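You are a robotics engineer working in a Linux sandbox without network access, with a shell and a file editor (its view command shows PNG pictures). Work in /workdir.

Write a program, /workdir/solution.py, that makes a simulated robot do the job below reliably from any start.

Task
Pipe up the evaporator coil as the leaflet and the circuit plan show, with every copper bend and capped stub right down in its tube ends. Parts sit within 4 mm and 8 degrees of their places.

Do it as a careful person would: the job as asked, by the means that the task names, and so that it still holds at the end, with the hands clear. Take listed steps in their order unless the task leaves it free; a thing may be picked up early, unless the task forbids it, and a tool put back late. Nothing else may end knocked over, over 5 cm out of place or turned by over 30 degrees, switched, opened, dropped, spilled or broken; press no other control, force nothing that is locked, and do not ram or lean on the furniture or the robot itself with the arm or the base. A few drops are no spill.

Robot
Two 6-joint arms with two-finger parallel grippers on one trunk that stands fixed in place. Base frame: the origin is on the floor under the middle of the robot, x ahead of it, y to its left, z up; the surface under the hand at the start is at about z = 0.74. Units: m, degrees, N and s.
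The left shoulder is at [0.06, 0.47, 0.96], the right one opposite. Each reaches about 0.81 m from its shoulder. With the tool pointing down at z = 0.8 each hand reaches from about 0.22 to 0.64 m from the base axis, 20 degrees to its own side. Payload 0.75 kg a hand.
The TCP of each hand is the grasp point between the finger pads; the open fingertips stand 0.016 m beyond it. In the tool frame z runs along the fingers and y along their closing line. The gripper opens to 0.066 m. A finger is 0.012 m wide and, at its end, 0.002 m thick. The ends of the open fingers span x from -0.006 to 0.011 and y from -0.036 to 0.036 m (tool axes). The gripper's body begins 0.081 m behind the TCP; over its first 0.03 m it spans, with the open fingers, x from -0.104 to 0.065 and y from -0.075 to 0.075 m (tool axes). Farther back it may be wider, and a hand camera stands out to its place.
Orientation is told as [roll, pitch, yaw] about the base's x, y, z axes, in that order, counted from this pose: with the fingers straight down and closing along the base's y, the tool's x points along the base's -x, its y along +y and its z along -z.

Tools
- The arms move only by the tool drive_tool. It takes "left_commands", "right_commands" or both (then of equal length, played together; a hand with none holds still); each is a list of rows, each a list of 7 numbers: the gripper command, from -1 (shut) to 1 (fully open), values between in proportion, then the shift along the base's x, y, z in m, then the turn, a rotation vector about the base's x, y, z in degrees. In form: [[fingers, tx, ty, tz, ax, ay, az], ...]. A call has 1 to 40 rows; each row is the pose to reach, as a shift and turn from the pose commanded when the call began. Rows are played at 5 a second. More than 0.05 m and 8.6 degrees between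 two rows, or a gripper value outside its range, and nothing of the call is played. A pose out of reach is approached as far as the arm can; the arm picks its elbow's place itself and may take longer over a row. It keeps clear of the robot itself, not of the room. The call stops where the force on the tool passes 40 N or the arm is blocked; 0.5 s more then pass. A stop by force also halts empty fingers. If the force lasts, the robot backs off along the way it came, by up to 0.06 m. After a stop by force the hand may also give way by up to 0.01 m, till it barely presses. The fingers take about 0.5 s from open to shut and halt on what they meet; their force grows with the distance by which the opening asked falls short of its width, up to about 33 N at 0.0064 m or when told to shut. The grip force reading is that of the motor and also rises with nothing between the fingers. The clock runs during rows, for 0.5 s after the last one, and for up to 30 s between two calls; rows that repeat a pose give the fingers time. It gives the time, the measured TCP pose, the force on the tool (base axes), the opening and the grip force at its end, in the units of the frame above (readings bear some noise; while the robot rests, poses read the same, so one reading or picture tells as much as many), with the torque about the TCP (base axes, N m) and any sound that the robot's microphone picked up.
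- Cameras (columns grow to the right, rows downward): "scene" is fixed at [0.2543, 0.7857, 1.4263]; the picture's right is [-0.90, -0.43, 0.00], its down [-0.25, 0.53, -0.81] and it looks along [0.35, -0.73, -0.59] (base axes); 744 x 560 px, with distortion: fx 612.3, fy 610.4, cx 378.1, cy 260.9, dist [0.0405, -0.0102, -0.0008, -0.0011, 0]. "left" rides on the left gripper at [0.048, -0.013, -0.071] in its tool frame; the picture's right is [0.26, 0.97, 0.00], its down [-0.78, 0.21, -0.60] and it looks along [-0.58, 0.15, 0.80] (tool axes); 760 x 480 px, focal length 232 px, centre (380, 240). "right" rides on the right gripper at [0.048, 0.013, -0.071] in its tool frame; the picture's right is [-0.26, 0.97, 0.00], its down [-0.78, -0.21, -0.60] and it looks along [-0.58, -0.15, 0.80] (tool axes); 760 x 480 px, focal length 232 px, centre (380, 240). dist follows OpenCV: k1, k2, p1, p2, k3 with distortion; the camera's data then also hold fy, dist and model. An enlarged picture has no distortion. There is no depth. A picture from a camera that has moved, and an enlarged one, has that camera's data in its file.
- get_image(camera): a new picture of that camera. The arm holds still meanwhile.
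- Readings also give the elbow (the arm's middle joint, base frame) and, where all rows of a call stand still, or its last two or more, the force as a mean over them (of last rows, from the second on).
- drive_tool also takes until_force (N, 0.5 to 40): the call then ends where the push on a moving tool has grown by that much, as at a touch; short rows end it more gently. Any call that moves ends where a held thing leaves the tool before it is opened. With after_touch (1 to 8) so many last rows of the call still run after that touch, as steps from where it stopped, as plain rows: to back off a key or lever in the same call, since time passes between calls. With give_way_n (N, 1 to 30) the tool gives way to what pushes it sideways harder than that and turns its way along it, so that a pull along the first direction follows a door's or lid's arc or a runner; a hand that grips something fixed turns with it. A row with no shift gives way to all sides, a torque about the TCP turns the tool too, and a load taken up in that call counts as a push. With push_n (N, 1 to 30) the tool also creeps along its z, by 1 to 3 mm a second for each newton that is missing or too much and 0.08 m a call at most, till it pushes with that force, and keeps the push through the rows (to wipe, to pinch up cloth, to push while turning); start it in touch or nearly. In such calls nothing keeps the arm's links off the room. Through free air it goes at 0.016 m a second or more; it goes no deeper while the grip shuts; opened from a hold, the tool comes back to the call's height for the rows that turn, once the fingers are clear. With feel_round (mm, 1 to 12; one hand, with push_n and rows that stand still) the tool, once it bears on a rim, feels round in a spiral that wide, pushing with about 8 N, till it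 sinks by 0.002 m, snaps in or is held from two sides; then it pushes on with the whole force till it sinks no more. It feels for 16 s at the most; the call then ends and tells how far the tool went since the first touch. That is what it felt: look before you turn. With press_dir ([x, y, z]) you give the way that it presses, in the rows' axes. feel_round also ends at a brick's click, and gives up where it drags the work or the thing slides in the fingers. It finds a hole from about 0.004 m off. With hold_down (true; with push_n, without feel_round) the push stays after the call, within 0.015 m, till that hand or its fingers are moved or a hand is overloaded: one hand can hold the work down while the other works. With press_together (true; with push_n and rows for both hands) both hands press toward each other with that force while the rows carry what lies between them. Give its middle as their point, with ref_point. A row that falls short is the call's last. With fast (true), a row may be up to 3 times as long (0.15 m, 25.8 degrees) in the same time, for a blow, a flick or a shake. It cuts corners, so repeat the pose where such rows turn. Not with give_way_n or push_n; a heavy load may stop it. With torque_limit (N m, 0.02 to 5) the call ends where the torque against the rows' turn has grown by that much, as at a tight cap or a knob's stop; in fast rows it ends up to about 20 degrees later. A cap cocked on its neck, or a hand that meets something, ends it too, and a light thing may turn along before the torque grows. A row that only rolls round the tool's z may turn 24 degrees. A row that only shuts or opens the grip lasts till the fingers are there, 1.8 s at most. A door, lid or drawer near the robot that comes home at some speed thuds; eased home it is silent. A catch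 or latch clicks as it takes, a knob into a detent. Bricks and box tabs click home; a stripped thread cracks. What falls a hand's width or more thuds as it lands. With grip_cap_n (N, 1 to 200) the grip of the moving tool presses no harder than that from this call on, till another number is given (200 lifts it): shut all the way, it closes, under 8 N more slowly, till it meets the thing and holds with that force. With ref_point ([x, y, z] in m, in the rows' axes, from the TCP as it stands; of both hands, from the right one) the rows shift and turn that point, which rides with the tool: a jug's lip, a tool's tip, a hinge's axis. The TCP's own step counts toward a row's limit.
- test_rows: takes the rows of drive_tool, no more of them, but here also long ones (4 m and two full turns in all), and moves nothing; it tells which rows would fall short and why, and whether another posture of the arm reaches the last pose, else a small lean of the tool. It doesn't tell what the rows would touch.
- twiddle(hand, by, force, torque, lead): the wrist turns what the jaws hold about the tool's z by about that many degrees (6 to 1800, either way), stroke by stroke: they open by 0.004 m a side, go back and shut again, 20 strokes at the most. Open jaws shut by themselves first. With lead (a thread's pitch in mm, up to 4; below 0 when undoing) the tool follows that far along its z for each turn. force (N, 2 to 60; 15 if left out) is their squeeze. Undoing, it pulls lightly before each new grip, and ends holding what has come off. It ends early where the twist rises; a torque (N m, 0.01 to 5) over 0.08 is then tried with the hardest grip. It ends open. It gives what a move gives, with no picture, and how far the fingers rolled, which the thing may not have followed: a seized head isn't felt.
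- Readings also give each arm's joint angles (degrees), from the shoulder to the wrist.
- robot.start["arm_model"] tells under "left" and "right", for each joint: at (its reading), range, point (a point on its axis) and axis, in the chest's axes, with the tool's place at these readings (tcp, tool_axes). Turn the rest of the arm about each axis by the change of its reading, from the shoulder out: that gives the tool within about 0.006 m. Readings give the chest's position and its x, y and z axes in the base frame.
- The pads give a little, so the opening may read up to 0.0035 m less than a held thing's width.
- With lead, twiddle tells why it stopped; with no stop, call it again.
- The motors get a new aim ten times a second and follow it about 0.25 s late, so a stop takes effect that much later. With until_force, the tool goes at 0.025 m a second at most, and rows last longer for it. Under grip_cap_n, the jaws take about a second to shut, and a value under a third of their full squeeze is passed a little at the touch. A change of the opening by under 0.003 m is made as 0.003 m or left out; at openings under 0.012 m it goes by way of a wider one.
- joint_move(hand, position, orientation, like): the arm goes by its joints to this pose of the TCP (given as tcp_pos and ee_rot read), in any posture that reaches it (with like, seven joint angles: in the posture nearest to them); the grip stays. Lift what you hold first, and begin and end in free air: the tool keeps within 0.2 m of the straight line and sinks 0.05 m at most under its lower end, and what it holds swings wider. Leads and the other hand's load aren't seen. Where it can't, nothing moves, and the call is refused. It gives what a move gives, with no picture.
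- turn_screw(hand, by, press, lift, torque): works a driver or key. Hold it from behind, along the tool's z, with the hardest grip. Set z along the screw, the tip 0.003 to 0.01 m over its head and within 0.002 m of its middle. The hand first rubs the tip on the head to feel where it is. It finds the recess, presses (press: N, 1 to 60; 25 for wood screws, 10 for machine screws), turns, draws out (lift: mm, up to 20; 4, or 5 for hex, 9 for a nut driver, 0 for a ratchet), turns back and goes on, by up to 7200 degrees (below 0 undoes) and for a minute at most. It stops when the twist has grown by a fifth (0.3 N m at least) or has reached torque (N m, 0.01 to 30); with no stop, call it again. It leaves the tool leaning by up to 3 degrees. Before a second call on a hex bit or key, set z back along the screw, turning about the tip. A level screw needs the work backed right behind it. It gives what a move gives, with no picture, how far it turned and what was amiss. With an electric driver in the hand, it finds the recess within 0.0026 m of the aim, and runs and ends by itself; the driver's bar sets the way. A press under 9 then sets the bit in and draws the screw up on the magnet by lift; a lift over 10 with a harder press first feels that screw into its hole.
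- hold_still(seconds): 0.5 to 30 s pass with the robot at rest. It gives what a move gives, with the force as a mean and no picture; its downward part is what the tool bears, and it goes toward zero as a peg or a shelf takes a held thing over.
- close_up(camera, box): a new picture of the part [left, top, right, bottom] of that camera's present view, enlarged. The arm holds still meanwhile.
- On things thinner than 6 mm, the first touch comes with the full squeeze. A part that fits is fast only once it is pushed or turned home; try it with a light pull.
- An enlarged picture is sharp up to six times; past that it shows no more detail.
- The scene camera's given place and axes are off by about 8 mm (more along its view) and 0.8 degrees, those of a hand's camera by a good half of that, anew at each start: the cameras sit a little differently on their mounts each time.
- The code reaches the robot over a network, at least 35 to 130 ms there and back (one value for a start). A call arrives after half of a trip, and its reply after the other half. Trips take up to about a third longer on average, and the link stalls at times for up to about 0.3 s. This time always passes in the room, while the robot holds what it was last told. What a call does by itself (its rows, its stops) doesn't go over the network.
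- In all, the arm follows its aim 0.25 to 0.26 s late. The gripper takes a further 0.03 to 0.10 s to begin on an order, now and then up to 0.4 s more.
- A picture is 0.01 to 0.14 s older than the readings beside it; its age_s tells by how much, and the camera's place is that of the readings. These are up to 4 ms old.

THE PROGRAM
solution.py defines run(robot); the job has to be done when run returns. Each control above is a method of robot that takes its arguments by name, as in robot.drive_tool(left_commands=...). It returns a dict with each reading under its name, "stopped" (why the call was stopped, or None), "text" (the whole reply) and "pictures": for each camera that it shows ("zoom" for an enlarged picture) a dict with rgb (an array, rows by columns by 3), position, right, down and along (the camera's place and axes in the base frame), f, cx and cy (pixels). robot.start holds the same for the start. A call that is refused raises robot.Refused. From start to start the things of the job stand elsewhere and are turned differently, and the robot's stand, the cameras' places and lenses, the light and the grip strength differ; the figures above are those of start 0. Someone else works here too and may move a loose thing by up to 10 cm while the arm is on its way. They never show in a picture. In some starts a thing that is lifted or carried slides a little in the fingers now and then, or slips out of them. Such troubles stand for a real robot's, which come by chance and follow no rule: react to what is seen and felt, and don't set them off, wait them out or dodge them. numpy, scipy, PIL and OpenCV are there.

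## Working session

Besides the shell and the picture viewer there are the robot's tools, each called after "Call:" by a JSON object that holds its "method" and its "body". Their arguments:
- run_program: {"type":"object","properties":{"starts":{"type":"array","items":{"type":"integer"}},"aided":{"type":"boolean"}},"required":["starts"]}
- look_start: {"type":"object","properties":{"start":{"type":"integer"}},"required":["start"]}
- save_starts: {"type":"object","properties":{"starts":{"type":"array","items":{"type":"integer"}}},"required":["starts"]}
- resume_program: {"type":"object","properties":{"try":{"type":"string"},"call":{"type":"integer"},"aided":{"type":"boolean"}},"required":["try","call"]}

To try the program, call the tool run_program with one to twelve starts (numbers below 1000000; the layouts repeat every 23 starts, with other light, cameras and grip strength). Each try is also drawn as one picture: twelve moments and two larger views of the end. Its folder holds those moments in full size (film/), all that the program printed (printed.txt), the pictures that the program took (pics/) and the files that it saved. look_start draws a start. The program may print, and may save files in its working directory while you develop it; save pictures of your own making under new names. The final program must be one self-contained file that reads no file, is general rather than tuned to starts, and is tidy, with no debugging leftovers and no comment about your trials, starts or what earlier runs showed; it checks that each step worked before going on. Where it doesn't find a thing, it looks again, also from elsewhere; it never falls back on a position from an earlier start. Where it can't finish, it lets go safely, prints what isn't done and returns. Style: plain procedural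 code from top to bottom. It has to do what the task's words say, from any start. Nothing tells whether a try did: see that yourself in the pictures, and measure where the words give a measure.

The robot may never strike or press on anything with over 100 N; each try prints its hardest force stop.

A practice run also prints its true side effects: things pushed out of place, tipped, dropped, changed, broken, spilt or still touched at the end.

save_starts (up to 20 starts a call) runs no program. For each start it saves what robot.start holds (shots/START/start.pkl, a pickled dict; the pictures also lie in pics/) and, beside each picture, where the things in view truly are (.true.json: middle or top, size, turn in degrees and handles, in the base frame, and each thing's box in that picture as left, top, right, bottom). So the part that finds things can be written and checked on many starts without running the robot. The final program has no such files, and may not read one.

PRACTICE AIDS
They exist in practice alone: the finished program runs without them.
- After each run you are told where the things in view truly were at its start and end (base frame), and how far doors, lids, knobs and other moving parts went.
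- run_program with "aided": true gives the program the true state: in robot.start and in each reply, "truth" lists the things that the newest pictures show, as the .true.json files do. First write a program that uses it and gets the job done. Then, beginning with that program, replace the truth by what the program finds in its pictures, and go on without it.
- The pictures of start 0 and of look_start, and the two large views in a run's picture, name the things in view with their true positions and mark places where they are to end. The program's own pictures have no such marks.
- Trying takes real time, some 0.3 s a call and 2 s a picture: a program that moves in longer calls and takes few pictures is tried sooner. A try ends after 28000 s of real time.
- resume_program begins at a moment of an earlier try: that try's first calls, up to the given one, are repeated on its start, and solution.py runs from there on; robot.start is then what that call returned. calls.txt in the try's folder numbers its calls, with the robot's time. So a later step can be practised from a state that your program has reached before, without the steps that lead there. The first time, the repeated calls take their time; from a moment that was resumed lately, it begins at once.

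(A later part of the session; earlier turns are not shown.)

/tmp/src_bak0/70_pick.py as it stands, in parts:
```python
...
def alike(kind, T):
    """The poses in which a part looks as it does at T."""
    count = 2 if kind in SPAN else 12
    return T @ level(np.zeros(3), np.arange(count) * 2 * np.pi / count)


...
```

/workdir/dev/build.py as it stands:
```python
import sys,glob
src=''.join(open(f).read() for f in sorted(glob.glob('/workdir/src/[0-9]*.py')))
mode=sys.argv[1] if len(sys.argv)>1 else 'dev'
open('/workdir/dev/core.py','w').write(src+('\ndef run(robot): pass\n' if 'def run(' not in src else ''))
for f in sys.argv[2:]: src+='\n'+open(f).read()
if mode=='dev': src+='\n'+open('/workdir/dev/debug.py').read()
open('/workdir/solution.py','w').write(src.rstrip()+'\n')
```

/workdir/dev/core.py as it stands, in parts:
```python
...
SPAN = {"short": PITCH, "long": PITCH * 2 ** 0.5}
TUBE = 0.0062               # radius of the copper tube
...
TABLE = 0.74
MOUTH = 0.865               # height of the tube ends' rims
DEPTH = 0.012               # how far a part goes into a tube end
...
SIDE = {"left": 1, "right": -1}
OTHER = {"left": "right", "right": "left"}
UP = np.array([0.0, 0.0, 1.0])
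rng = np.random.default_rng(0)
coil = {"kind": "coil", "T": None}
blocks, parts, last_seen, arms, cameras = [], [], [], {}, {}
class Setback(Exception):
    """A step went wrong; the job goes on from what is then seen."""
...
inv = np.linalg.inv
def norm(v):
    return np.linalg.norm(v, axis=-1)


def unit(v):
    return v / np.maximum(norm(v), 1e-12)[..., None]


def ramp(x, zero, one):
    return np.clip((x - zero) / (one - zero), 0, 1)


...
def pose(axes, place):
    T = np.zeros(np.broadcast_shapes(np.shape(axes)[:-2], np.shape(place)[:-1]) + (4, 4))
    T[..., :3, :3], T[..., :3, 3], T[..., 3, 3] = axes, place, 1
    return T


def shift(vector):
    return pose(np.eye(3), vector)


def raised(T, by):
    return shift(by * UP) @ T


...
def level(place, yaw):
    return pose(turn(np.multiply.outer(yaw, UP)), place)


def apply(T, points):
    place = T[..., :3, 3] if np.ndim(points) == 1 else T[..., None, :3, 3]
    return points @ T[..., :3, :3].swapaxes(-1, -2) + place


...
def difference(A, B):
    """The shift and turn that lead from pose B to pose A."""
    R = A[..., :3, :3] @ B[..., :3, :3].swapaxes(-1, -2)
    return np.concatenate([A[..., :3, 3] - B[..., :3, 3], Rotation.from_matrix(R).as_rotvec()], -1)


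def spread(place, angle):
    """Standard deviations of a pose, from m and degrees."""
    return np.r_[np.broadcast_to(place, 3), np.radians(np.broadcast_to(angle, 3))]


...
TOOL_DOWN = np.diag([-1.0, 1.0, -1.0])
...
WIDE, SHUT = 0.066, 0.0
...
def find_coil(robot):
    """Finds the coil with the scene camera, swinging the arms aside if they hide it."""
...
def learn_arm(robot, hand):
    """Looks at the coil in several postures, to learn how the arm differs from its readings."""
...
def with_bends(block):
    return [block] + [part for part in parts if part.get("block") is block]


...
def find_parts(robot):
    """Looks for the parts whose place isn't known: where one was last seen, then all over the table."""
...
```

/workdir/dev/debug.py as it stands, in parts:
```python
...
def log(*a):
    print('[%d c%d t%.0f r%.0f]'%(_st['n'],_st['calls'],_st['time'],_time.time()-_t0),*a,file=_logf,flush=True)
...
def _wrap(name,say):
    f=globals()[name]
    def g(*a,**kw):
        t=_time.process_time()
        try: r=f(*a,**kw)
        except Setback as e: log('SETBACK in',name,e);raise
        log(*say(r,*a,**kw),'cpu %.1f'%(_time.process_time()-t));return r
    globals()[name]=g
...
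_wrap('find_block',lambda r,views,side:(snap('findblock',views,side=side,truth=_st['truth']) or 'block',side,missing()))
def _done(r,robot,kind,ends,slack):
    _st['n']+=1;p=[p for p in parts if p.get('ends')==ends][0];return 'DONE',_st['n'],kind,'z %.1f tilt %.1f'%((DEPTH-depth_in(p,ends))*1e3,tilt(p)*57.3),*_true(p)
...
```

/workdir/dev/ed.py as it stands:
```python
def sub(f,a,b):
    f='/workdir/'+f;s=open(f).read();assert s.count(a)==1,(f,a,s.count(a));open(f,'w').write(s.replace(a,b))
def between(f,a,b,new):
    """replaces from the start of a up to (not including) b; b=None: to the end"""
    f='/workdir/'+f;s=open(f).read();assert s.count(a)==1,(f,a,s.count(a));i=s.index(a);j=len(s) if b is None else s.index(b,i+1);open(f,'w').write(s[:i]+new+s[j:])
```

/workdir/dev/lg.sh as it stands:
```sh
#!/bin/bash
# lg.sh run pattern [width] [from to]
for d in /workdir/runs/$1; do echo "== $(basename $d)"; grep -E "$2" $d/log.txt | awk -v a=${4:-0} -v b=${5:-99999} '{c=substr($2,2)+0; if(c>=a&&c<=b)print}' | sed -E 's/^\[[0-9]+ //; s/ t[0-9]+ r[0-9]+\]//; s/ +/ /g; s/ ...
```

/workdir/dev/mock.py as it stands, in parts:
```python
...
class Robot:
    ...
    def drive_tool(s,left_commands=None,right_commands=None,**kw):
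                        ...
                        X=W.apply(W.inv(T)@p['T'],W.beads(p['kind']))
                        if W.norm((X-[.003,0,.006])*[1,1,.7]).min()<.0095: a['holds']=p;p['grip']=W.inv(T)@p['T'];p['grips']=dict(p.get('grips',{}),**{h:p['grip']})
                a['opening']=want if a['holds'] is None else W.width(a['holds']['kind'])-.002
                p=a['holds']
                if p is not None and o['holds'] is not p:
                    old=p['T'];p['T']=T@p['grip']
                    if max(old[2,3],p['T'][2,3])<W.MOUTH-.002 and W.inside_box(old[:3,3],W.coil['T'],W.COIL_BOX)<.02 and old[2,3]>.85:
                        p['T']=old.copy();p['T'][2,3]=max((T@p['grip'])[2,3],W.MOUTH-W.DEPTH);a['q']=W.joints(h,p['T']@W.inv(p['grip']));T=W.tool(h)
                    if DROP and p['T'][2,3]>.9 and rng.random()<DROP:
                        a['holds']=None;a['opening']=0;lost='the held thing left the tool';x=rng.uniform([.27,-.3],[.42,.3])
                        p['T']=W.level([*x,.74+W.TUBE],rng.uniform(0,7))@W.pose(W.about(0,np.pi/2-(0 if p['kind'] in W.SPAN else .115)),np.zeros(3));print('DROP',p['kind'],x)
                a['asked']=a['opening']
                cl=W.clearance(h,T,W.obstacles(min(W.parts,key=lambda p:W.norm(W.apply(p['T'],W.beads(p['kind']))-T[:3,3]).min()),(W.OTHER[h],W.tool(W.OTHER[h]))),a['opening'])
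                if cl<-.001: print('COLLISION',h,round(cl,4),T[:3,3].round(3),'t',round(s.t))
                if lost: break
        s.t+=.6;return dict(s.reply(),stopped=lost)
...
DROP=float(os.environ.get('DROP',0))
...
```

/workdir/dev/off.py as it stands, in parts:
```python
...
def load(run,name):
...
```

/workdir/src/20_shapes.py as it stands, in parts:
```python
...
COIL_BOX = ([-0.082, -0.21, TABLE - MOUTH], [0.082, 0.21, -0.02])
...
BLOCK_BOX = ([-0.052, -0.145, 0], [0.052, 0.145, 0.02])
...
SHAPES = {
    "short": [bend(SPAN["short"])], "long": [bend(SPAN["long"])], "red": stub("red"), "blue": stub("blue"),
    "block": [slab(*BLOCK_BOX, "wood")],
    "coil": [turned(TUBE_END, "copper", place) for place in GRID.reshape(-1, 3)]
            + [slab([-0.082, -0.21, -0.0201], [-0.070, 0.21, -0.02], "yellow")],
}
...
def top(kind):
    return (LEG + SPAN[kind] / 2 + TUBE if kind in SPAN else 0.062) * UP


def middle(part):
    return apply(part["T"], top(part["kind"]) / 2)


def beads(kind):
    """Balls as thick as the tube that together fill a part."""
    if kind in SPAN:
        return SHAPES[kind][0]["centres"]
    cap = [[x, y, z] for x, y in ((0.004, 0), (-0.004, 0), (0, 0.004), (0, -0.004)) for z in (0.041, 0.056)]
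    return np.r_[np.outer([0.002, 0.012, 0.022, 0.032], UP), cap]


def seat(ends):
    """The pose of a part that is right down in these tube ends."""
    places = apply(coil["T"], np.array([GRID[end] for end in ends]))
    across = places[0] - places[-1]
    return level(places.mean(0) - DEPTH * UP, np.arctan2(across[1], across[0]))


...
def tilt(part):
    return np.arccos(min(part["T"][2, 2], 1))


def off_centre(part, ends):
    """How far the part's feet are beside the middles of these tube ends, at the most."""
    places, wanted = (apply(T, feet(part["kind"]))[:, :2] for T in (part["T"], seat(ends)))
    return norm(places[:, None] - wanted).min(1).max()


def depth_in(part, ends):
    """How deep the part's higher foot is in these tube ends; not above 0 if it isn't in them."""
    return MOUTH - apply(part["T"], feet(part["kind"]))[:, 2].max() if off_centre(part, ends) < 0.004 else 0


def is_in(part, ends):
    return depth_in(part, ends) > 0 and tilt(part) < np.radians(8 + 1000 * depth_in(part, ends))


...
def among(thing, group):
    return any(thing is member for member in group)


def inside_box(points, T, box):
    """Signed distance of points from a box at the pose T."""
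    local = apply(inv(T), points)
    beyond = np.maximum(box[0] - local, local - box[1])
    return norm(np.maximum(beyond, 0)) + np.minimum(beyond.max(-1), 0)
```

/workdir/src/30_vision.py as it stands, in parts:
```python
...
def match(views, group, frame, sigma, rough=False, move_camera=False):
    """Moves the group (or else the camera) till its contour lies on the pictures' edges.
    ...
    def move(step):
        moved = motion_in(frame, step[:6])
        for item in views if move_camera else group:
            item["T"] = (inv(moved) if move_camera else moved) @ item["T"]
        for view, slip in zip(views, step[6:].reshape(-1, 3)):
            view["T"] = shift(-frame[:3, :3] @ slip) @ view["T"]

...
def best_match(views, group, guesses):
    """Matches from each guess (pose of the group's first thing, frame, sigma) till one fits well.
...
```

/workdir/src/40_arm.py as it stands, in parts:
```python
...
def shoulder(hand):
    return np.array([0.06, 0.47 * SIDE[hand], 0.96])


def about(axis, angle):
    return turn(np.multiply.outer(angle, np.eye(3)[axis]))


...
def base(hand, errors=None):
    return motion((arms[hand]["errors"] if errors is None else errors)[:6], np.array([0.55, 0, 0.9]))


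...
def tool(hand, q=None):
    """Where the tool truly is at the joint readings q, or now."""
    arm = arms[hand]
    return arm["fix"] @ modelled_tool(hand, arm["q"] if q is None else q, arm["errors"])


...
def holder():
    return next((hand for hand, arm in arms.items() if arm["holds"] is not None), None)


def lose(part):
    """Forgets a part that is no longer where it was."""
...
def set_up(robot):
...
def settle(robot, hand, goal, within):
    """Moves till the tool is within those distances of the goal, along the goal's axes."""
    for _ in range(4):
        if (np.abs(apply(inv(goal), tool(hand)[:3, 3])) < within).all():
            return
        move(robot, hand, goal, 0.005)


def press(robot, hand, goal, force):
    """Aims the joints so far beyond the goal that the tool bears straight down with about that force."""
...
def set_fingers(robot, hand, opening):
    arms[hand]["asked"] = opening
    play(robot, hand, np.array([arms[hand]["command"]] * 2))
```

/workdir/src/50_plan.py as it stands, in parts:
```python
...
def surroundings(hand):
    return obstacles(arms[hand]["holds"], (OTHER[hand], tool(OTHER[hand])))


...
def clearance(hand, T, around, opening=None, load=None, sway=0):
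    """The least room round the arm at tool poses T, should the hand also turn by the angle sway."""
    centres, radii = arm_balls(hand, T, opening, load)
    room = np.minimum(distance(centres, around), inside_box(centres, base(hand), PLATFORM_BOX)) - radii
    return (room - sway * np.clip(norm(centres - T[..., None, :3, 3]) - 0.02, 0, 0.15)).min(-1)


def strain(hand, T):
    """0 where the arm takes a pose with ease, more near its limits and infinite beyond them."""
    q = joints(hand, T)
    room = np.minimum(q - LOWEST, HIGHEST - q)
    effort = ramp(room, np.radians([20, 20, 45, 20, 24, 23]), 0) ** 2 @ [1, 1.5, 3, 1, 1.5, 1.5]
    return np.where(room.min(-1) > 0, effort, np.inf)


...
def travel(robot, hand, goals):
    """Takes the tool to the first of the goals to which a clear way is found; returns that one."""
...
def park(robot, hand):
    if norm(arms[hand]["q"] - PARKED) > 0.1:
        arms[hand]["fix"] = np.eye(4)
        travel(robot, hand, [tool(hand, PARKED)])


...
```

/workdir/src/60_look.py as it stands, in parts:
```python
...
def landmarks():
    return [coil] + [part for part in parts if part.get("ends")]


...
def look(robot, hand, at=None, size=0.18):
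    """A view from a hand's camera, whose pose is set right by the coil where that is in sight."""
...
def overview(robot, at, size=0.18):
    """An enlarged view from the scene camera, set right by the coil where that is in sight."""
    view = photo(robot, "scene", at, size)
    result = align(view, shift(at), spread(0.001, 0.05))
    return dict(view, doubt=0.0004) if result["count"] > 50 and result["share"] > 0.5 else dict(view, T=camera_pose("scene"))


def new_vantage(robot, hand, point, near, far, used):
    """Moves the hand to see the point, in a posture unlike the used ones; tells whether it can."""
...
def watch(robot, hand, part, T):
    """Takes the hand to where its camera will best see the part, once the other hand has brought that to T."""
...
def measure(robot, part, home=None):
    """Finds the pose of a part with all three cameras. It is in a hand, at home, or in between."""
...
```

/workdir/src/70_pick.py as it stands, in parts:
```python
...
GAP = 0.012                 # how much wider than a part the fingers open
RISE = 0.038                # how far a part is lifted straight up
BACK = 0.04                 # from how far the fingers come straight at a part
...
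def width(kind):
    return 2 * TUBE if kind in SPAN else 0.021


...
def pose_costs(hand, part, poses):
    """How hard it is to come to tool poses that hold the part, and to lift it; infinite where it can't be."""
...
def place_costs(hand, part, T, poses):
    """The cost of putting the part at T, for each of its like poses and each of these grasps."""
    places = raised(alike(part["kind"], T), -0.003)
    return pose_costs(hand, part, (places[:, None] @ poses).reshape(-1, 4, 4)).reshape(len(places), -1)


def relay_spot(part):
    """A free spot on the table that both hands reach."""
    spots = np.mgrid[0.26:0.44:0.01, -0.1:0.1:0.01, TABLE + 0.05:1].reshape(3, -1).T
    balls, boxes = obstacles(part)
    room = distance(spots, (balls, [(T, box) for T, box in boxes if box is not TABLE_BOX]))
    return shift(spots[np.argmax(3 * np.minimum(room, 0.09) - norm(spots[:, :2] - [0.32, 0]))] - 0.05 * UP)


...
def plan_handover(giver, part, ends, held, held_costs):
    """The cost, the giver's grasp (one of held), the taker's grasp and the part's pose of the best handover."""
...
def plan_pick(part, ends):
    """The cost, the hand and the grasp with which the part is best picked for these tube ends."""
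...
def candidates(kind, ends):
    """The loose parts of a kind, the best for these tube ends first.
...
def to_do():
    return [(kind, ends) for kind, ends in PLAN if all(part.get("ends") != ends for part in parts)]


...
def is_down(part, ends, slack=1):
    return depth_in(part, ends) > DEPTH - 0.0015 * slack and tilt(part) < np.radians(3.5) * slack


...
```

```bash
cd /workdir && python3 - <<'E'
import sys;sys.path.insert(0,'dev')
from ed import *
K='src/70_pick.py'
between(K,'    return sorted(loose, key=lambda part: (depth_in','def to_do','''    return sorted(loose, key=lambda part: (not is_in(part, ends), part["T"][2, 3] < MOUTH - 0.03, "block" in part,
                                           part.get("block", part) is not paired[0].get("block", paired[0]),
                                           part["T"][0, 3]))


''')
between(K,'# ---------------------------------------------------------------- handling the parts',None,'')
open('src/80_handle.py','w').write('''# ---------------------------------------------------------------- handling the parts

FAR = 0.725                 # beyond this distance from its shoulder a hand hardly reaches a bend
TIP = np.array([0.0045, 0, 0.012])          # the middle of the fingertips, 4 mm inside their end
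drawn_sides = set()


def sight(robot, hand, part):
    """Sees where the part is that the hand reaches for."""
    if holder():
        return measure(robot, part)
    views, block = [look(robot, hand)], part.get("block")
    if block:
        best_match(views, with_bends(block), [(block["T"], block["T"], spread(0.004, [0.6, 0.6, 1.5]))])
        sigma = spread(0.001, 1.5)
    elif tilt(part) < 0.05 and part["T"][2, 3] < TABLE + 0.004:
        sigma = spread([0.004, 0.004, 0.002], 0.5)
    else:
        views.append(overview(robot, middle(part)))
        sigma = spread(0.003, 2)
    result = best_match(views, [part], [(part["T"], shift(middle(part)), sigma)])
    if result["count"] < 10 or result["share"] < 0.45:
        lose(part)
        raise Setback("a part isn't where it was")


def way_out(hand, T):
    """The clearest direction in which the open fingers leave the pose T."""
    angles = np.radians(np.arange(-75, 76, 15))
    ways = -about(1, angles)[:, :, 2] @ T[:3, :3].T
    path = shift(np.linspace(0.005, BACK, 8)[:, None, None] * ways) @ T
    room = clearance(hand, path.reshape(-1, 4, 4), surroundings(hand), arms[hand]["asked"]).reshape(8, -1)
    return ways[np.argmin((ramp(room, 0.008, -0.008) ** 2).sum(0) + 0.2 * angles ** 2
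                          + 0.05 * np.minimum(strain(hand, path[-1]), 200))]


def reach_for(robot, hand, part, grasp, opening):
    """Brings the tool to the pose grasp in the part's frame, watching the part on the way."""
    arms[hand]["asked"] = opening
    way = way_out(hand, part["T"] @ grasp)
    travel(robot, hand, [shift(BACK * way) @ part["T"] @ grasp])
    for away in (0.022, 0):
        sight(robot, hand, part)
        move(robot, hand, shift(away * way) @ part["T"] @ grasp, 0.005)
    sight(robot, hand, part)
    settle(robot, hand, part["T"] @ grasp, [0.002, 0.0015, 0.002])
    if norm(difference(tool(hand), part["T"] @ grasp)[:3]) > 0.006:
        raise Setback("the fingers don't get to the part")


def take_hold(robot, hand, part, grasp):
    arm = arms[hand]
    reach_for(robot, hand, part, grasp, width(part["kind"]) + GAP)
    set_fingers(robot, hand, SHUT)
    if not 0.006 < arm["opening"] < width(part["kind"]) + 0.003:
        if not holder():
            lose(part)
        raise Setback("the fingers missed the part")
    arms[OTHER[hand]]["holds"], arm["holds"] = None, part
    part["grip"] = inv(tool(hand)) @ part["T"]


def let_go(robot, hand, opening):
    arms[hand]["holds"] = None
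    set_fingers(robot, hand, opening)
    move(robot, hand, shift(BACK * way_out(hand, tool(hand))) @ tool(hand), 0.005)


def draw_near(robot, hand, block):
    """Draws a block a little nearer by the held bend, once, if its last bend is hardly within reach."""
    group, start = with_bends(block), tool(hand)
    reach = [norm((thing["T"][:3, 3] - apply(base(hand), shoulder(hand)))[:2]) for thing in group]
    if max(reach) < FAR or block["side"] != SIDE[hand] or block["side"] in drawn_sides:
        return
    way = -np.sign(block["T"][0, 1]) * unit(block["T"][:3, 1] * [1, 1, 0])
    others = np.vstack([apply(part["T"], beads(part["kind"])) for part in parts
                        if part is not arms[hand]["holds"] and not among(part, group)] + [UP])
    for length in (0.038, 0.03, 0.022, 0.014):
        drawn = shift(length * way) @ block["T"]
        rim = apply(drawn, SHAPES["block"][0]["edge"])
        if min(inside_box(others, drawn, BLOCK_BOX).min(), inside_box(rim, coil["T"], COIL_BOX).min()) > 0.012:
            drawn_sides.add(block["side"])
            move(robot, hand, shift(length * way) @ start, 0.002, touching=True)
            for thing in group:
                thing["T"] = shift(difference(tool(hand), start)[:3] @ way * way) @ thing["T"]
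            return


def fetch(robot, kind, ends):
    """Takes hold of a part for these tube ends, and lifts it unless it is in them."""
    if last_seen or not candidates(kind, ends):
        find_parts(robot)
    for part in candidates(kind, ends):
        cost, hand, grasp = plan_pick(part, ends)
        if np.isfinite(cost):
            park(robot, OTHER[hand])
            take_hold(robot, hand, part, grasp)
            if "block" in part:
                draw_near(robot, hand, part.pop("block"))
            if not is_in(part, ends):
                move(robot, hand, raised(tool(hand), RISE), 0.003)
            return
    for part in candidates(kind, ends):
        lose(part)
    raise Setback(f"no {kind} part can be taken")


def set_down(robot, hand):
    """Lays the held part on a free spot of the table."""
    part = arms[hand]["holds"]
    T = alike("red", relay_spot(part)) @ pose(TOOL_DOWN, np.zeros(3))
    T = raised(T, max(apply(part["grip"], beads(part["kind"]))[:, 2].max() + TUBE, 0.018))
    travel(robot, hand, raised(T[np.argsort(strain(hand, T))[:4]], RISE))
    move(robot, hand, raised(tool(hand), -RISE), 0.003, touching=True)
    let_go(robot, hand, WIDE)
    lose(part)


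def hand_over(robot, part, ends):
    giver = holder()
    for _ in range(3):
        cost, held, grasp, place = plan_handover(giver, part, ends, inv(part["grip"])[None], np.zeros(1))
        if np.isfinite(cost):
            park(robot, OTHER[giver])
            travel(robot, giver, [place @ held])
            take_hold(robot, OTHER[giver], part, grasp)
            return let_go(robot, giver, width(part["kind"]) + GAP)
    set_down(robot, giver)
    raise Setback("the other hand can't take the part over")


def reachable(part, T):
    """Of the held part's poses like T, the one that its holder reaches best, or None."""
    costs = place_costs(holder(), part, T, inv(part["grip"])[None])[:, 0]
    return alike(part["kind"], T)[costs.argmin()] if np.isfinite(costs.min()) else None


def hover(robot, part, T):
    """Carries the held part over the pose T, and sees how it sits in the fingers."""
    hand = holder()
    park(robot, OTHER[hand])
    travel(robot, hand, [raised(T, RISE) @ inv(part["grip"])])
    watch(robot, OTHER[hand], part, raised(T, DEPTH / 2))
    measure(robot, part)
    if not np.isfinite(place_costs(hand, part, T, inv(part["grip"])[None])[0, 0]):
        raise Setback("the part has slid too far in the fingers")


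def stand_up(robot, part, T):
    """Stands the held stub on the table."""
    hand = holder()
    hover(robot, part, T)
    move(robot, hand, raised(T, 0.008) @ inv(part["grip"]), 0.004)
    measure(robot, part)
    move(robot, hand, T @ inv(part["grip"]), 0.002, touching=True)
    press(robot, hand, T @ inv(part["grip"]), 4)
    part["T"] = shift(np.r_[part["T"][:2, 3], TABLE])
    let_go(robot, hand, WIDE)


def bring(robot, kind, ends):
    """Gets a part into a hand that can seat it in these tube ends, and returns it."""
    for _ in range(5):
        if not holder():
            fetch(robot, kind, ends)
        part = arms[holder()]["holds"]
        if is_in(part, ends) or reachable(part, seat(ends)) is not None:
            return part
        spot = None if kind in SPAN else reachable(part, relay_spot(part))
        if spot is None:
            hand_over(robot, part, ends)
        else:
            stand_up(robot, part, spot)
    raise Setback("no grasp gets the part to its place")


def lead_in(robot, part, ends):
    """Carries the held part over its tube ends and lowers its feet into them."""
    hand, home = holder(), reachable(part, seat(ends))
    hover(robot, part, home)
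    for within in (0.0018, 0.002, 0.0025, 0.003):
        for height in (0.013, 0.006):
            move(robot, hand, raised(home, DEPTH + height) @ inv(part["grip"]), 0.004)
        measure(robot, part)
        if off_centre(part, ends) < within:
            break
    else:
        raise Setback("the part doesn't come over its tube ends")
    for height in (0.001, -0.003):
        move(robot, hand, raised(home, DEPTH + height) @ inv(part["grip"]), 0.002, touching=True)
    press(robot, hand, raised(home, DEPTH / 2) @ inv(part["grip"]), 3)
    measure(robot, part, raised(home, DEPTH / 2))
    if not is_in(part, ends):
        raise Setback("the part missed its tube ends")


def upright(part, ends):
    """The pose right down in these tube ends that is nearest to the part's pose."""
    homes = alike(part["kind"], seat(ends))
    home = homes[norm(difference(homes, part["T"])[:, 3:]).argmin()]
    return home if part["kind"] in SPAN else home @ level(np.zeros(3), difference(part["T"], home)[5])


def bear_down(robot, hand, goal, hardest):
    """Presses harder step by step, unless the tool slides past the goal or aside, and then eases off."""
    for force in np.linspace(5, hardest, 4):
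        press(robot, hand, goal, force)
        off = difference(tool(hand), goal)
        if off[2] < -0.0025 or norm(off[:2]) > 0.006:
            break
    press(robot, hand, tool(hand), 0)


def push_home(robot, part, ends):
    """Pushes the held part down, a little harder each time, till it is seen to be right down and upright."""
    for hardest in (19, 22, 25):
        bear_down(robot, holder(), upright(part, ends) @ inv(part["grip"]), hardest)
        measure(robot, part, upright(part, ends))
        if not is_in(part, ends):
            raise Setback("the part came out of its tube ends")
        if is_down(part, ends):
            break
    if depth_in(part, ends) < 0.004:
        raise Setback("the part doesn't go in")


def tamp(robot, part, ends):
    """Presses on the part's top with the fingertips, harder than a grip can without sliding."""
    axes = Rotation.from_quat(rng.normal(size=(8000, 4))).as_matrix()
    axes = axes[axes[:, 2, 2] < -0.5]
    touches, home = pose(axes, top(part["kind"]) + 0.004 * UP - axes @ TIP), upright(part, ends)
    askew = 5 * (1 - axes[:, 1, 1] ** 2 if part["kind"] in SPAN else axes[:, 2, 1] ** 2)
    costs = {hand: askew + pose_costs(hand, part, home @ touches) for hand in SIDE}
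    hand = min(SIDE, key=lambda hand: costs[hand].min())
    if np.isfinite(costs[hand].min()):
        touch = touches[costs[hand].argmin()]
        park(robot, OTHER[hand])
        reach_for(robot, hand, part, raised(touch, 0.004), 0.007)
        move(robot, hand, part["T"] @ touch, 0.002, touching=True)
        bear_down(robot, hand, home @ raised(touch, -0.002), 30)
        move(robot, hand, raised(tool(hand), 0.025), 0.005)


def back_out(robot, ends):
    """Gets both hands away from whatever they are close to. A part that is fast in these tube ends stays."""
    for hand in sorted(SIDE, key=lambda hand: hand == holder()):
        part = arms[hand]["holds"]
        if clearance(hand, tool(hand), surroundings(hand), load=part) > 0.012:
            continue
        if part is None or depth_in(part, ends) > DEPTH / 2:
            let_go(robot, hand, max(arms[hand]["asked"], width("red") + GAP / 2))
        else:
            move(robot, hand, raised(tool(hand), 0.025), 0.004)


''')
open('src/90_run.py','w').write('''# ---------------------------------------------------------------- the whole job

def inspect(robot, part, ends):
    """Measures a part that stands in these tube ends, with both hands placed to see it well."""
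    for hand in SIDE:
        watch(robot, hand, part, part["T"])
    measure(robot, part, upright(part, ends))


def install(robot, kind, ends, slack):
    """Gets a part into these tube ends, lets go of it and checks that it is right down."""
    part = next((part for part in candidates(kind, ends) if is_in(part, ends) and not holder()), None)
    if part:
        inspect(robot, part, ends)
    if not part or not is_down(part, ends, slack):
        part = bring(robot, kind, ends)
        if is_in(part, ends):
            watch(robot, OTHER[holder()], part, part["T"])
            measure(robot, part, upright(part, ends))
        else:
            lead_in(robot, part, ends)
        push_home(robot, part, ends)
        let_go(robot, holder(), width(kind) + GAP)
        measure(robot, part, upright(part, ends))
    if is_in(part, ends) and depth_in(part, ends) < DEPTH - 0.0015 * slack:
        tamp(robot, part, ends)
        inspect(robot, part, ends)
    if not is_down(part, ends, slack):
        raise Setback("the part isn't right down yet")
    part["ends"] = ends


def pipe_up(robot):
    """Works through the plan in its order, trying each step again after a setback."""
    setbacks = 0
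    while to_do():
        kind, ends = to_do()[0]
        try:
            if setbacks:
                back_out(robot, ends)
            install(robot, kind, ends, slack=1.25 if setbacks < 2 else 1.8)
            setbacks = 0
        except (Setback, robot.Refused) as trouble:
            setbacks += 1
            if setbacks > 12:
                raise
            print(f"Trying again: {trouble}.")


def check_over(robot):
    """Looks at all the parts once more. One that is no longer right down counts as not done."""
    views = []
    for hand, side in SIDE.items():
        half = apply(coil["T"], [0, 0.1 * side, 0.01])
        park(robot, OTHER[hand])
        if new_vantage(robot, hand, half, 0.22, 0.3, []):
            views.append(look(robot, hand, half, 0.22))
        park(robot, hand)
        views.append(overview(robot, half, 0.25))
    for part in landmarks()[1:]:
        result = match([dict(view) for view in views], [part], part["T"], spread(0.002, 2))
        if result["share"] < 0.6 or not is_down(part, part["ends"], 1.9):
            del part["ends"]


def clear_hands(robot):
    """Lets go safely of what is still held, and takes both hands away."""
    if to_do():
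        back_out(robot, to_do()[0][1])
    if holder():
        set_down(robot, holder())
    for hand in SIDE:
        park(robot, hand)


def run(robot):
    set_up(robot)
    try:
        find_coil(robot)
        for hand in SIDE:
            park(robot, OTHER[hand])
            learn_arm(robot, hand)
        find_parts(robot)
        pipe_up(robot)
        check_over(robot)
        pipe_up(robot)
    except (Setback, robot.Refused) as trouble:
        print(f"Giving up: {trouble}.")
    try:
        clear_hands(robot)
    except (Setback, robot.Refused) as trouble:
        print(f"The hands aren't clear: {trouble}.")
    for kind, ends in to_do():
        print(f"Not done: the {kind} part in the tube ends {ends}.")
''')
E
export OMP_NUM_THREADS=1; python3 dev/build.py dev; (python3 dev/mock.py 9 > /tmp/o9 2>&1 & python3 dev/mock.py 10 > /tmp/o10 2>&1; wait; grep -v released /tmp/o9 /tmp/o10 | tail -30)
```

```text
/tmp/o9:MOCK 9 0 seated 14 sim 1093 pics 300 real 104
/tmp/o10:MOCK 10 0 seated 14 sim 1073 pics 300 real 107
```

```bash
cd /workdir && python3 - <<'E'
import sys;sys.path.insert(0,'dev')
from ed import *
sub('dev/debug.py',"def _done(","""_wrap('draw_near',lambda r,robot,hand,block:('DRAW',drawn_sides,(block['T'][:3,3]*1e3).round(),np.array([norm((t['T'][:3,3]-apply(base(hand),shoulder(hand)))[:2])*1e3 for t in with_bends(block)]).round()))
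_wrap('tamp',lambda r,robot,part,ends:('TAMP',))
_wrap('set_down',lambda r,robot,hand:('SETDOWN',))
_wrap('stand_up',lambda r,*a:('STANDUP',))
_wrap('check_over',lambda r,robot:('CHECK',[(round((p['T'][2,3]-MOUTH+DEPTH)*1e3,1).item(),round(tilt(p)*57.3)) for p in parts],to_do()))
def _done(""")
sub('dev/mock.py',"                    if DROP and","""                    for B in W.blocks:
                        if W.inside_box(old[:3,3],B['T'],W.BLOCK_BOX)<0 and W.inside_box(p['T'][:3,3],B['T'],W.BLOCK_BOX)<0:
                            for t in [t for t in W.parts if t is not p and W.inside_box(t['T'][:3,3],B['T'],W.BLOCK_BOX)<0]+[B]: t['T']=W.shift((p['T']-old)[:3,3]*[1,1,0])@t['T']
                    if DROP and""")
open('dev/mocks.sh','w').write('''#!/bin/bash
# mocks.sh seed layouts...
export OMP_NUM_THREADS=1; s=$1; shift
printf "%s\\n" "$@" | xargs -P2 -I{} sh -c "python3 /workdir/dev/mock.py {} $s > /tmp/o{} 2>&1"
for k in "$@"; do grep -v released /tmp/o$k | cut -c1-200 | awk '/COLLISION/{if(n++>3)next}1' | tail -${N:-14} | tr '\\n' '|'; echo " handovers $(grep -c 'fingers.* 0.0 F' /tmp/mock$k/log.txt)-14"; done
''')
E
chmod +x dev/mocks.sh; python3 dev/build.py dev; dev/mocks.sh 0 9 10; grep -hE "DRAW|PICK" /tmp/mock9/log.txt /tmp/mock10/log.txt | grep -A1 "left" | grep -v '^--' | cut -c1-120 | sed 's/  */ /g' | head -40
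```

```text
MOCK 9 0 seated 14 sim 1067 pics 291 real 102| handovers 16-14
MOCK 10 0 seated 14 sim 1090 pics 300 real 107| handovers 16-14
[0 c53 t130 r12] PICK short [572. 237. 749.] [(0, 1), (0, 2)] 3.6 left [21. 1. 41.] [-0.73 -0.36 -0.58] [-0.26 0.93 -0
[0 c64 t152 r12] DRAW {1} [619. 242. 740.] [605. 717. 672. 627. 583.] cpu 0.0
[2 c139 t258 r22] PICK short [594. 240. 747.] [(2, 1), (2, 2)] 0.9 left [13. 1. 47.] [-0.44 -0.29 -0.85] [-0.11 0.96 -
[2 c149 t279 r22] DRAW {1} [619. 242. 740.] [605. 717. 672. 627.] cpu 0.0
[3 c181 t315 r29] PICK short [644. 245. 747.] [(0, 4), (1, 4)] 9.6 left [24. 1. 38.] [-0.56 -0.3 -0.78] [-0.26 0.95 -
[3 c191 t334 r30] DRAW {1} [618. 242. 740.] [605. 717. 672.] cpu 0.0
[4 c242 t397 r39] PICK short [693. 250. 747.] [(0, 3), (1, 3)] 10.3 left [24. 1. 38.] [-0.45 -0.39 -0.8 ] [-0.35 0.9 
[4 c252 t419 r40] DRAW {1} [620. 242. 740.] [607. 719.] cpu 0.0
[5 c304 t483 r47] PICK short [744. 254. 748.] [(0, 0), (1, 0)] 9.3 left [-16. 1. 44.] [ 0.07 -0.88 -0.48] [ 0.65 0.4
[5 c315 t507 r48] DRAW {1} [618. 241. 740.] [606.] cpu 0.0
[12 c604 t925 r88] PICK red [450. 283. 740.] [(2, 4)] 1.8 left [-0. -0. 54.] [ 0.61 0.59 -0.52] [-0.7 0.72 -0. ] cpu
[13 c645 t982 r95] PICK red [436. 365. 740.] [(2, 0)] 0.6 left [ 0. 2. 53.] [ 0.02 0.47 -0.88] [-1. 0.04 -0. ] cpu
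[0 c49 t120 r11] PICK short [546. 240. 748.] [(0, 1), (0, 2)] 7.1 left [24. 2. 37.] [-0.42 -0.69 -0.59] [-0.6 0.7 -0.4
[0 c58 t137 r12] DRAW set() [621. 222. 739.] [624. 747. 698. 648. 599.] cpu 0.0
[2 c134 t246 r21] PICK short [596. 229. 746.] [(2, 1), (2, 2)] 1.3 left [13. 0. 47.] [-0.56 -0.3 -0.78] [-0.12 0.95 -
[2 c144 t266 r22] DRAW set() [621. 221. 740.] [624. 748. 699. 649.] cpu 0.0
[3 c176 t304 r29] PICK short [645. 214. 747.] [(0, 4), (1, 4)] 10.5 left [24. 1. 38.] [-0.45 -0.39 -0.8 ] [-0.35 0.9 
[3 c185 t320 r30] DRAW set() [620. 221. 740.] [625. 748. 699.] cpu 0.0
[4 c236 t384 r39] PICK short [692. 201. 747.] [(0, 3), (1, 3)] 11.6 left [21. 2. 42.] [-0.25 -0.63 -0.74] [-0.47 0.74 
[4 c246 t405 r39] DRAW set() [621. 221. 740.] [625. 749.] cpu 0.0
[5 c297 t470 r47] PICK short [741. 187. 748.] [(0, 0), (1, 0)] 17.1 left [-20. 10. 45.] [ 0.05 -0.92 -0.39] [ 0.8 0.
[5 c308 t494 r48] DRAW set() [620. 223. 739.] [623.] cpu 0.0
[13 c660 t1004 r100] PICK red [521. 307. 741.] [(2, 0)] 0.7 left [ 1. 1. 53.] [ 0.26 0.51 -0.82] [-0.89 0.45 -0. ] c
```

```bash
cd /workdir && cat > /tmp/t.py <<'E'
import sys;sys.path.insert(0,'/workdir/dev')
from off import *
views,s=load('/tmp/mock10','005?_short');block=[b for b in blocks if b['side']==1][0];group=with_bends(block)
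way = -np.sign(block["T"][0, 1]) * unit(block["T"][:3, 1] * [1, 1, 0])
others = np.vstack([apply(part["T"], beads(part["kind"])) for part in parts if not among(part, group)])
for L in (0,.014,.022,.03,.038):
    drawn = shift(L * way) @ block["T"];rim = apply(drawn, SHAPES["block"][0]["edge"])
    print(L,inside_box(others, drawn, BLOCK_BOX).min(), inside_box(rim, coil["T"], COIL_BOX).min())
print([(p['kind'],p['T'][:2,3]) for p in parts if p['kind']=='red'])
E
python3 /tmp/t.py
```

```text
0 0.0029402754204609846 0.0856103580341184
0.014 0.0029403615376283262 0.08559977148078021
0.022 0.0029404107474381644 0.08563365921445511
0.03 0.002940459957248058 0.08561234099767757
0.038 0.0029405091670579517 0.08559765643834298
[('red', array([0.4 , 0.07])), ('red', array([0.52, 0.31]))]
```

View /workdir/shots/10/pics/000_scene.png

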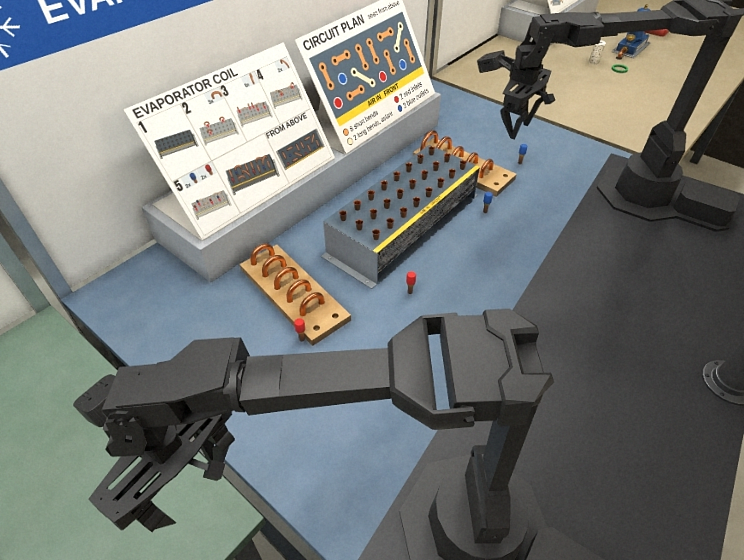

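```bash
cd /workdir && python3 - <<'E'
import json,sys;sys.path.insert(0,'dev')
from core import *
for st in range(12):
    tr={}
    for cam in('scene','left','right'):
        for t in json.load(open(f'shots/{st}/pics/000_{cam}.true.json'))['things']: tr[tuple(t['centre'])]=t
    out=[]
    for t in tr.values():
        if 'block' in t['name']:
            T=level([*t['centre'][:2],.74],np.radians(t['yaw']));out.append((t['centre'][:2],t['yaw'],[int(1e3*inside_box(np.r_[s['centre'][:2],.75],T,BLOCK_BOX)) for s in tr.values() if 'stub' in s['name']]))
    far=[max([int(1e3*np.hypot(t['centre'][0]-.06,abs(t['centre'][1])-.47)) for t in tr.values() if 'bend' in t['name'] and t['centre'][1]*s>0]) for s in(1,-1)]
    print(st,far,out)
    if st==10: print([(t['name'][:5],t['centre'][:2],t['yaw']) for t in tr.values() if t['centre'][1]>0])
E
```

```text
0 [646, 612] [([0.558, 0.28], -84.0, [58, 125, 405, 665])]
1 [724, 624] [([0.626, 0.241], -86.0, [106, 192, 394, 577])]
2 [701, 695] [([0.626, 0.364], -99.0, [112, 95, 504, 671])]
3 [713, 641] [([0.571, -0.395], -88.0, [573, 563, 47, 158])]
4 [698, 628] [([0.533, -0.272], -92.0, [613, 445, 45, 68])]
5 [589, 703] [([0.571, -0.185], -80.0, [479, 552, 9, 82])]
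6 [709, 691] []
7 [688, 698] [([0.6, 0.311], -105.0, [68, 123, 565, 587])]
8 [745, 640] [([0.572, -0.385], -96.0, [657, 389, 187, 102])]
9 [744, 626] [([0.562, -0.436], -94.0, [727, 644, 134, 184])]
10 [747, 595] [([0.531, -0.441], -96.0, [687, 435, 77, 78])]
[('short', [0.556, 0.234], -106.0), ('short', [0.605, 0.221], -106.0), ('short', [0.653, 0.207], -106.0), ('short', [0.701, 0.194], -106.0), ('short', [0.749, 0.18], -106.0), ('red i', [0.532, 0.302], 22.0), ('red i', [0.41, 0.061], 139.0), ('blue ', [0.538, 0.883], -96.0)]
11 [707, 569] [([0.509, -0.404], -107.0, [467, 509, 105, 156])]
```

```bash
cd /workdir && dev/mocks.sh 0 0 1 5 8 2 6 && DROP=0.003 dev/mocks.sh 1 3 4
```

```text
MOCK 0 0 seated 14 sim 1056 pics 273 real 93| handovers 14-14
MOCK 1 0 seated 14 sim 1085 pics 291 real 96| handovers 16-14
MOCK 5 0 seated 14 sim 1141 pics 282 real 110| handovers 15-14
MOCK 8 0 seated 14 sim 1092 pics 291 real 97| handovers 16-14
MOCK 2 0 seated 14 sim 997 pics 273 real 92| handovers 14-14
MOCK 6 0 seated 14 sim 1075 pics 291 real 98| handovers 16-14
MOCK 3 1 seated 14 sim 997 pics 273 real 88| handovers 14-14
DROP short [0.37 0.19]|Trying again: a part slipped out of the fingers.|MOCK 4 1 seated 14 sim 1113 pics 291 real 99| handovers 16-14
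```

Call:
{"method": "run_program", "body": {"starts": [31,55,79,95], "aided": true}}

```text
start 31: the program ran to its end; ended at 1317 s after 784 calls; force stops 0; side effects: none; picture: runs/013_start31/film.png
truly, at the start (base frame, m): short return bend middle [0.562, 0.239, 0.776], turned -97.0 degrees; short return bend middle [0.611, 0.233, 0.776], turned -97.0 degrees; short return bend middle [0.661, 0.226, 0.776], turned -97.0 degrees; short return bend middle [0.711, 0.22, 0.776], turned -97.0 degrees; short return bend middle [0.76, 0.214, 0.776], turned -97.0 degrees; red inlet stub middle [0.502, 0.336, 0.771], turned 108.0 degrees; red inlet stub middle [0.481, 0.068, 0.771], turned 9.0 degrees; short return bend middle [0.497, -0.377, 0.776], turned -96.0 degrees; short return bend middle [0.547, -0.382, 0.776], turned -96.0 degrees; short return bend middle [0.596, -0.387, 0.776], turned -96.0 degrees; long crossover bend middle [0.646, -0.393, 0.782], turned -96.0 degrees; long crossover bend middle [0.696, -0.398, 0.782], turned -96.0 degrees; blue outlet stub middle [0.244, -0.329, 0.771], turned -7.0 degrees; blue outlet stub middle [0.33, -0.321, 0.771], turned -126.0 degrees; spun copper drier middle [0.465, 1.015, 0.754], turned -94.0 degrees; green liquid receiver middle [0.551, 0.994, 0.791], turned -94.0 degrees
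truly, at the end (base frame, m): short return bend middle [0.634, 0.009, 0.882], turned -95.0 degrees; short return bend middle [0.534, 0.017, 0.881], turned -95.0 degrees; short return bend middle [0.6, -0.114, 0.882], turned 176.0 degrees; short return bend middle [0.604, -0.064, 0.882], turned 176.0 degrees; short return bend middle [0.616, 0.086, 0.881], turned 175.0 degrees; red inlet stub middle [0.541, 0.092, 0.884], turned -173.0 degrees; red inlet stub middle [0.526, -0.107, 0.884], turned 51.0 degrees; short return bend middle [0.619, -0.19, 0.882], turned -95.0 degrees; short return bend middle [0.547, -0.16, 0.881], turned 175.0 degrees; short return bend middle [0.539, -0.259, 0.881], turned 175.0 degrees; long crossover bend middle [0.557, -0.034, 0.887], turned -140.0 degrees; long crossover bend middle [0.591, -0.238, 0.887], turned -50.0 degrees; blue outlet stub middle [0.519, -0.208, 0.884], turned 113.0 degrees; blue outlet stub middle [0.588, 0.038, 0.884], turned 111.0 degrees; drilled bend block middle [0.574, -0.385, 0.75], turned -96.0 degrees

start 55: the program ran to its end; ended at 1379 s after 839 calls; force stops 0; side effects: none; picture: runs/013_start55/film.png
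truly, at the start (base frame, m): short return bend middle [0.569, 0.221, 0.776], turned -85.0 degrees; short return bend middle [0.619, 0.225, 0.776], turned -85.0 degrees; short return bend middle [0.669, 0.23, 0.776], turned -85.0 degrees; short return bend middle [0.718, 0.235, 0.776], turned -85.0 degrees; short return bend middle [0.768, 0.24, 0.776], turned -85.0 degrees; red inlet stub middle [0.432, 0.353, 0.771], turned -126.0 degrees; red inlet stub middle [0.445, 0.27, 0.771], turned -154.0 degrees; short return bend middle [0.487, -0.432, 0.776], turned -94.0 degrees; short return bend middle [0.537, -0.435, 0.776], turned -94.0 degrees; short return bend middle [0.587, -0.438, 0.776], turned -94.0 degrees; long crossover bend middle [0.637, -0.441, 0.782], turned -94.0 degrees; long crossover bend middle [0.686, -0.445, 0.782], turned -94.0 degrees; blue outlet stub middle [0.286, -0.383, 0.771], turned -25.0 degrees; blue outlet stub middle [0.233, -0.411, 0.771], turned -76.0 degrees; drilled bend block middle [0.562, -0.436, 0.75], turned -94.0 degrees; blue buffer capacitor middle [0.597, 0.928, 0.768], turned -99.0 degrees
truly, at the end (base frame, m): short return bend middle [0.629, 0.003, 0.881], turned -99.0 degrees; short return bend middle [0.528, 0.018, 0.883], turned -99.0 degrees; short return bend middle [0.585, -0.117, 0.881], turned 171.0 degrees; short return bend middle [0.592, -0.067, 0.881], turned 172.0 degrees; short return bend middle [0.615, 0.081, 0.881], turned -9.0 degrees; red inlet stub middle [0.542, 0.091, 0.884], turned 114.0 degrees; red inlet stub middle [0.51, -0.106, 0.884], turned 108.0 degrees; short return bend middle [0.598, -0.195, 0.881], turned -99.0 degrees; short return bend middle [0.528, -0.16, 0.881],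 turned -9.0 degrees; short return bend middle [0.513, -0.258, 0.882], turned -9.0 degrees; long crossover bend middle [0.547, -0.035, 0.887], turned -144.0 degrees; long crossover bend middle [0.566, -0.241, 0.887], turned -54.0 degrees; blue outlet stub middle [0.583, 0.034, 0.884], turned 94.0 degrees; blue outlet stub middle [0.498, -0.205, 0.884], turned 44.0 degrees; drilled bend block middle [0.563, -0.437, 0.75], turned -94.0 degrees
Trying again: the part has slid too far in the fingers.
Trying again: the part has slid too far in the fingers.
Trying again: the part can't be made out.

start 79: the program ran to its end; ended at 736 s after 296 calls; force stops 0; side effects: none; picture: runs/013_start79/film.png
truly, at the start (base frame, m): short return bend middle [0.556, 0.234, 0.776], turned -106.0 degrees; short return bend middle [0.604, 0.221, 0.776], turned -106.0 degrees; short return bend middle [0.653, 0.207, 0.776], turned -106.0 degrees; short return bend middle [0.701, 0.194, 0.776], turned -106.0 degrees; short return bend middle [0.749, 0.18, 0.776], turned -106.0 degrees; red inlet stub middle [0.532, 0.303, 0.771], turned 22.0 degrees; red inlet stub middle [0.41, 0.061, 0.771], turned 139.0 degrees; short return bend middle [0.457, -0.432, 0.776], turned -96.0 degrees; short return bend middle [0.506, -0.438, 0.776], turned -96.0 degrees; short return bend middle [0.556, -0.444, 0.776], turned -96.0 degrees; long crossover bend middle [0.606, -0.449, 0.782], turned -96.0 degrees; long crossover bend middle [0.656, -0.455, 0.782], turned -96.0 degrees; blue outlet stub middle [0.39, -0.297, 0.771], turned -73.0 degrees; blue outlet stub middle [0.402, -0.558, 0.771], turned -85.0 degrees; blue buffer capacitor middle [0.538, 0.884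, 0.768], turned -96.0 degrees; spun copper drier middle [0.47, 0.972, 0.754], turned -96.0 degrees
truly, at the end (base frame, m): short return bend middle [0.556, 0.234, 0.776], turned -106.0 degrees; short return bend middle [0.604, 0.221, 0.776], turned -106.0 degrees; short return bend middle [0.653, 0.207, 0.776], turned -106.0 degrees; short return bend middle [0.701, 0.194, 0.776], turned -106.0 degrees; short return bend middle [0.749, 0.18, 0.776], turned -106.0 degrees; red inlet stub middle [0.532, 0.303, 0.771], turned 22.0 degrees; red inlet stub middle [0.41, 0.061, 0.771], turned 139.0 degrees; short return bend middle [0.457, -0.432, 0.776], turned -96.0 degrees; short return bend middle [0.506, -0.438, 0.776], turned -96.0 degrees; short return bend middle [0.556, -0.444, 0.776], turned -96.0 degrees; long crossover bend middle [0.606, -0.449, 0.782], turned -96.0 degrees; long crossover bend middle [0.656, -0.455, 0.782], turned -96.0 degrees; blue outlet stub middle [0.39, -0.297, 0.771], turned -73.0 degrees; blue outlet stub middle [0.402, -0.558, 0.771], turned -85.0 degrees; drilled bend block middle [0.531, -0.441, 0.75], turned -96.0 degrees
Trying again: a part isn't where it was.
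Trying again: a part isn't where it was.
Trying again: a part isn't where it was.
Trying again: a part isn't where it was.
Trying again: a part isn't where it was.
Trying again: a part isn't where it was.
Trying again: a part isn't where it was.
Trying again: a part isn't where it was.
Trying again: a part isn't where it was.
Trying again: a part isn't where it was.
Trying again: a part isn't where it was.
Trying again: a part isn't where it was.
Giving up: a part isn't where it was.
Not done: the short part in the tube ends [(0, 1), (0, 2)].
Not done: the short part in the tube ends [(0, 5), (0, 6)].
Not done: the short part in the tube ends [(2, 1), (2, 2)].
Not done: the short part in the tube ends [(0, 4), (1, 4)].
Not done: the short part in the tube ends [(0, 3), (1, 3)].
Not done: the short part in the tube ends [(0, 0), (1, 0)].
Not done: the short part in the tube ends [(1, 5), (2, 5)].
Not done: the short part in the tube ends [(1, 7), (2, 7)].
Not done: the long part in the tube ends [(1, 2), (2, 3)].
Not done: the long part in the tube ends [(1, 6), (0, 7)].
Not done: the blue part in the tube ends [(1, 1)].
Not done: the blue part in the tube ends [(2, 6)].
Not done: the red part in the tube ends [(2, 4)].
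Not done: the red part in the tube ends [(2, 0)].

start 95: the program ran to its end; ended at 1399 s after 821 calls; force stops 0; side effects: none; picture: runs/013_start95/film.png
truly, at the start (base frame, m): short return bend middle [0.547, 0.309, 0.776], turned -109.0 degrees; short return bend middle [0.594, 0.293, 0.776], turned -109.0 degrees; short return bend middle [0.642, 0.277, 0.776], turned -109.0 degrees; short return bend middle [0.689, 0.261, 0.776], turned -109.0 degrees; short return bend middle [0.737, 0.245, 0.776], turned -109.0 degrees; red inlet stub middle [0.266, 0.203, 0.771], turned 59.0 degrees; red inlet stub middle [0.413, 0.215, 0.771], turned -68.0 degrees; short return bend middle [0.496, -0.398, 0.776], turned -88.0 degrees; short return bend middle [0.546, -0.396, 0.776], turned -88.0 degrees; short return bend middle [0.596, -0.394, 0.776], turned -88.0 degrees; long crossover bend middle [0.646, -0.392, 0.782], turned -88.0 degrees; long crossover bend middle [0.696, -0.39, 0.782], turned -88.0 degrees; blue outlet stub middle [0.393, -0.312, 0.771], turned -84.0 degrees; blue outlet stub middle [0.267, -0.331, 0.771], turned 88.0 degrees; spun copper drier middle [0.457, 1.04, 0.754], turned -95.0 degrees; green liquid receiver middle [0.542, 1.018, 0.791], turned -95.0 degrees
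truly, at the end (base frame, m): short return bend middle [0.614, 0.032, 0.881], turned -95.0 degrees; short return bend middle [0.513, 0.041, 0.882], turned -95.0 degrees; short return bend middle [0.577, -0.09, 0.882], turned -5.0 degrees; short return bend middle [0.582, -0.04, 0.881], turned 175.0 degrees; short return bend middle [0.596, 0.109, 0.881], turned 175.0 degrees; red inlet stub middle [0.503, -0.082, 0.885], turned -172.0 degrees; red inlet stub middle [0.521, 0.115, 0.884], turned -150.0 degrees; short return bend middle [0.595, -0.167, 0.882], turned 85.0 degrees; short return bend middle [0.523, -0.136, 0.881], turned 174.0 degrees; short return bend middle [0.514, -0.235, 0.882], turned -5.0 degrees; long crossover bend middle [0.534, -0.01, 0.887], turned -140.0 degrees; long crossover bend middle [0.565, -0.215, 0.887], turned -50.0 degrees; blue outlet stub middle [0.566, 0.061, 0.884], turned 15.0 degrees; blue outlet stub middle [0.495, -0.184, 0.884], turned -152.0 degrees; drilled bend block middle [0.574, -0.395, 0.75], turned -87.0 degrees
Trying again: the part has slid too far in the fingers.
Trying again: the part isn't right down yet.
```

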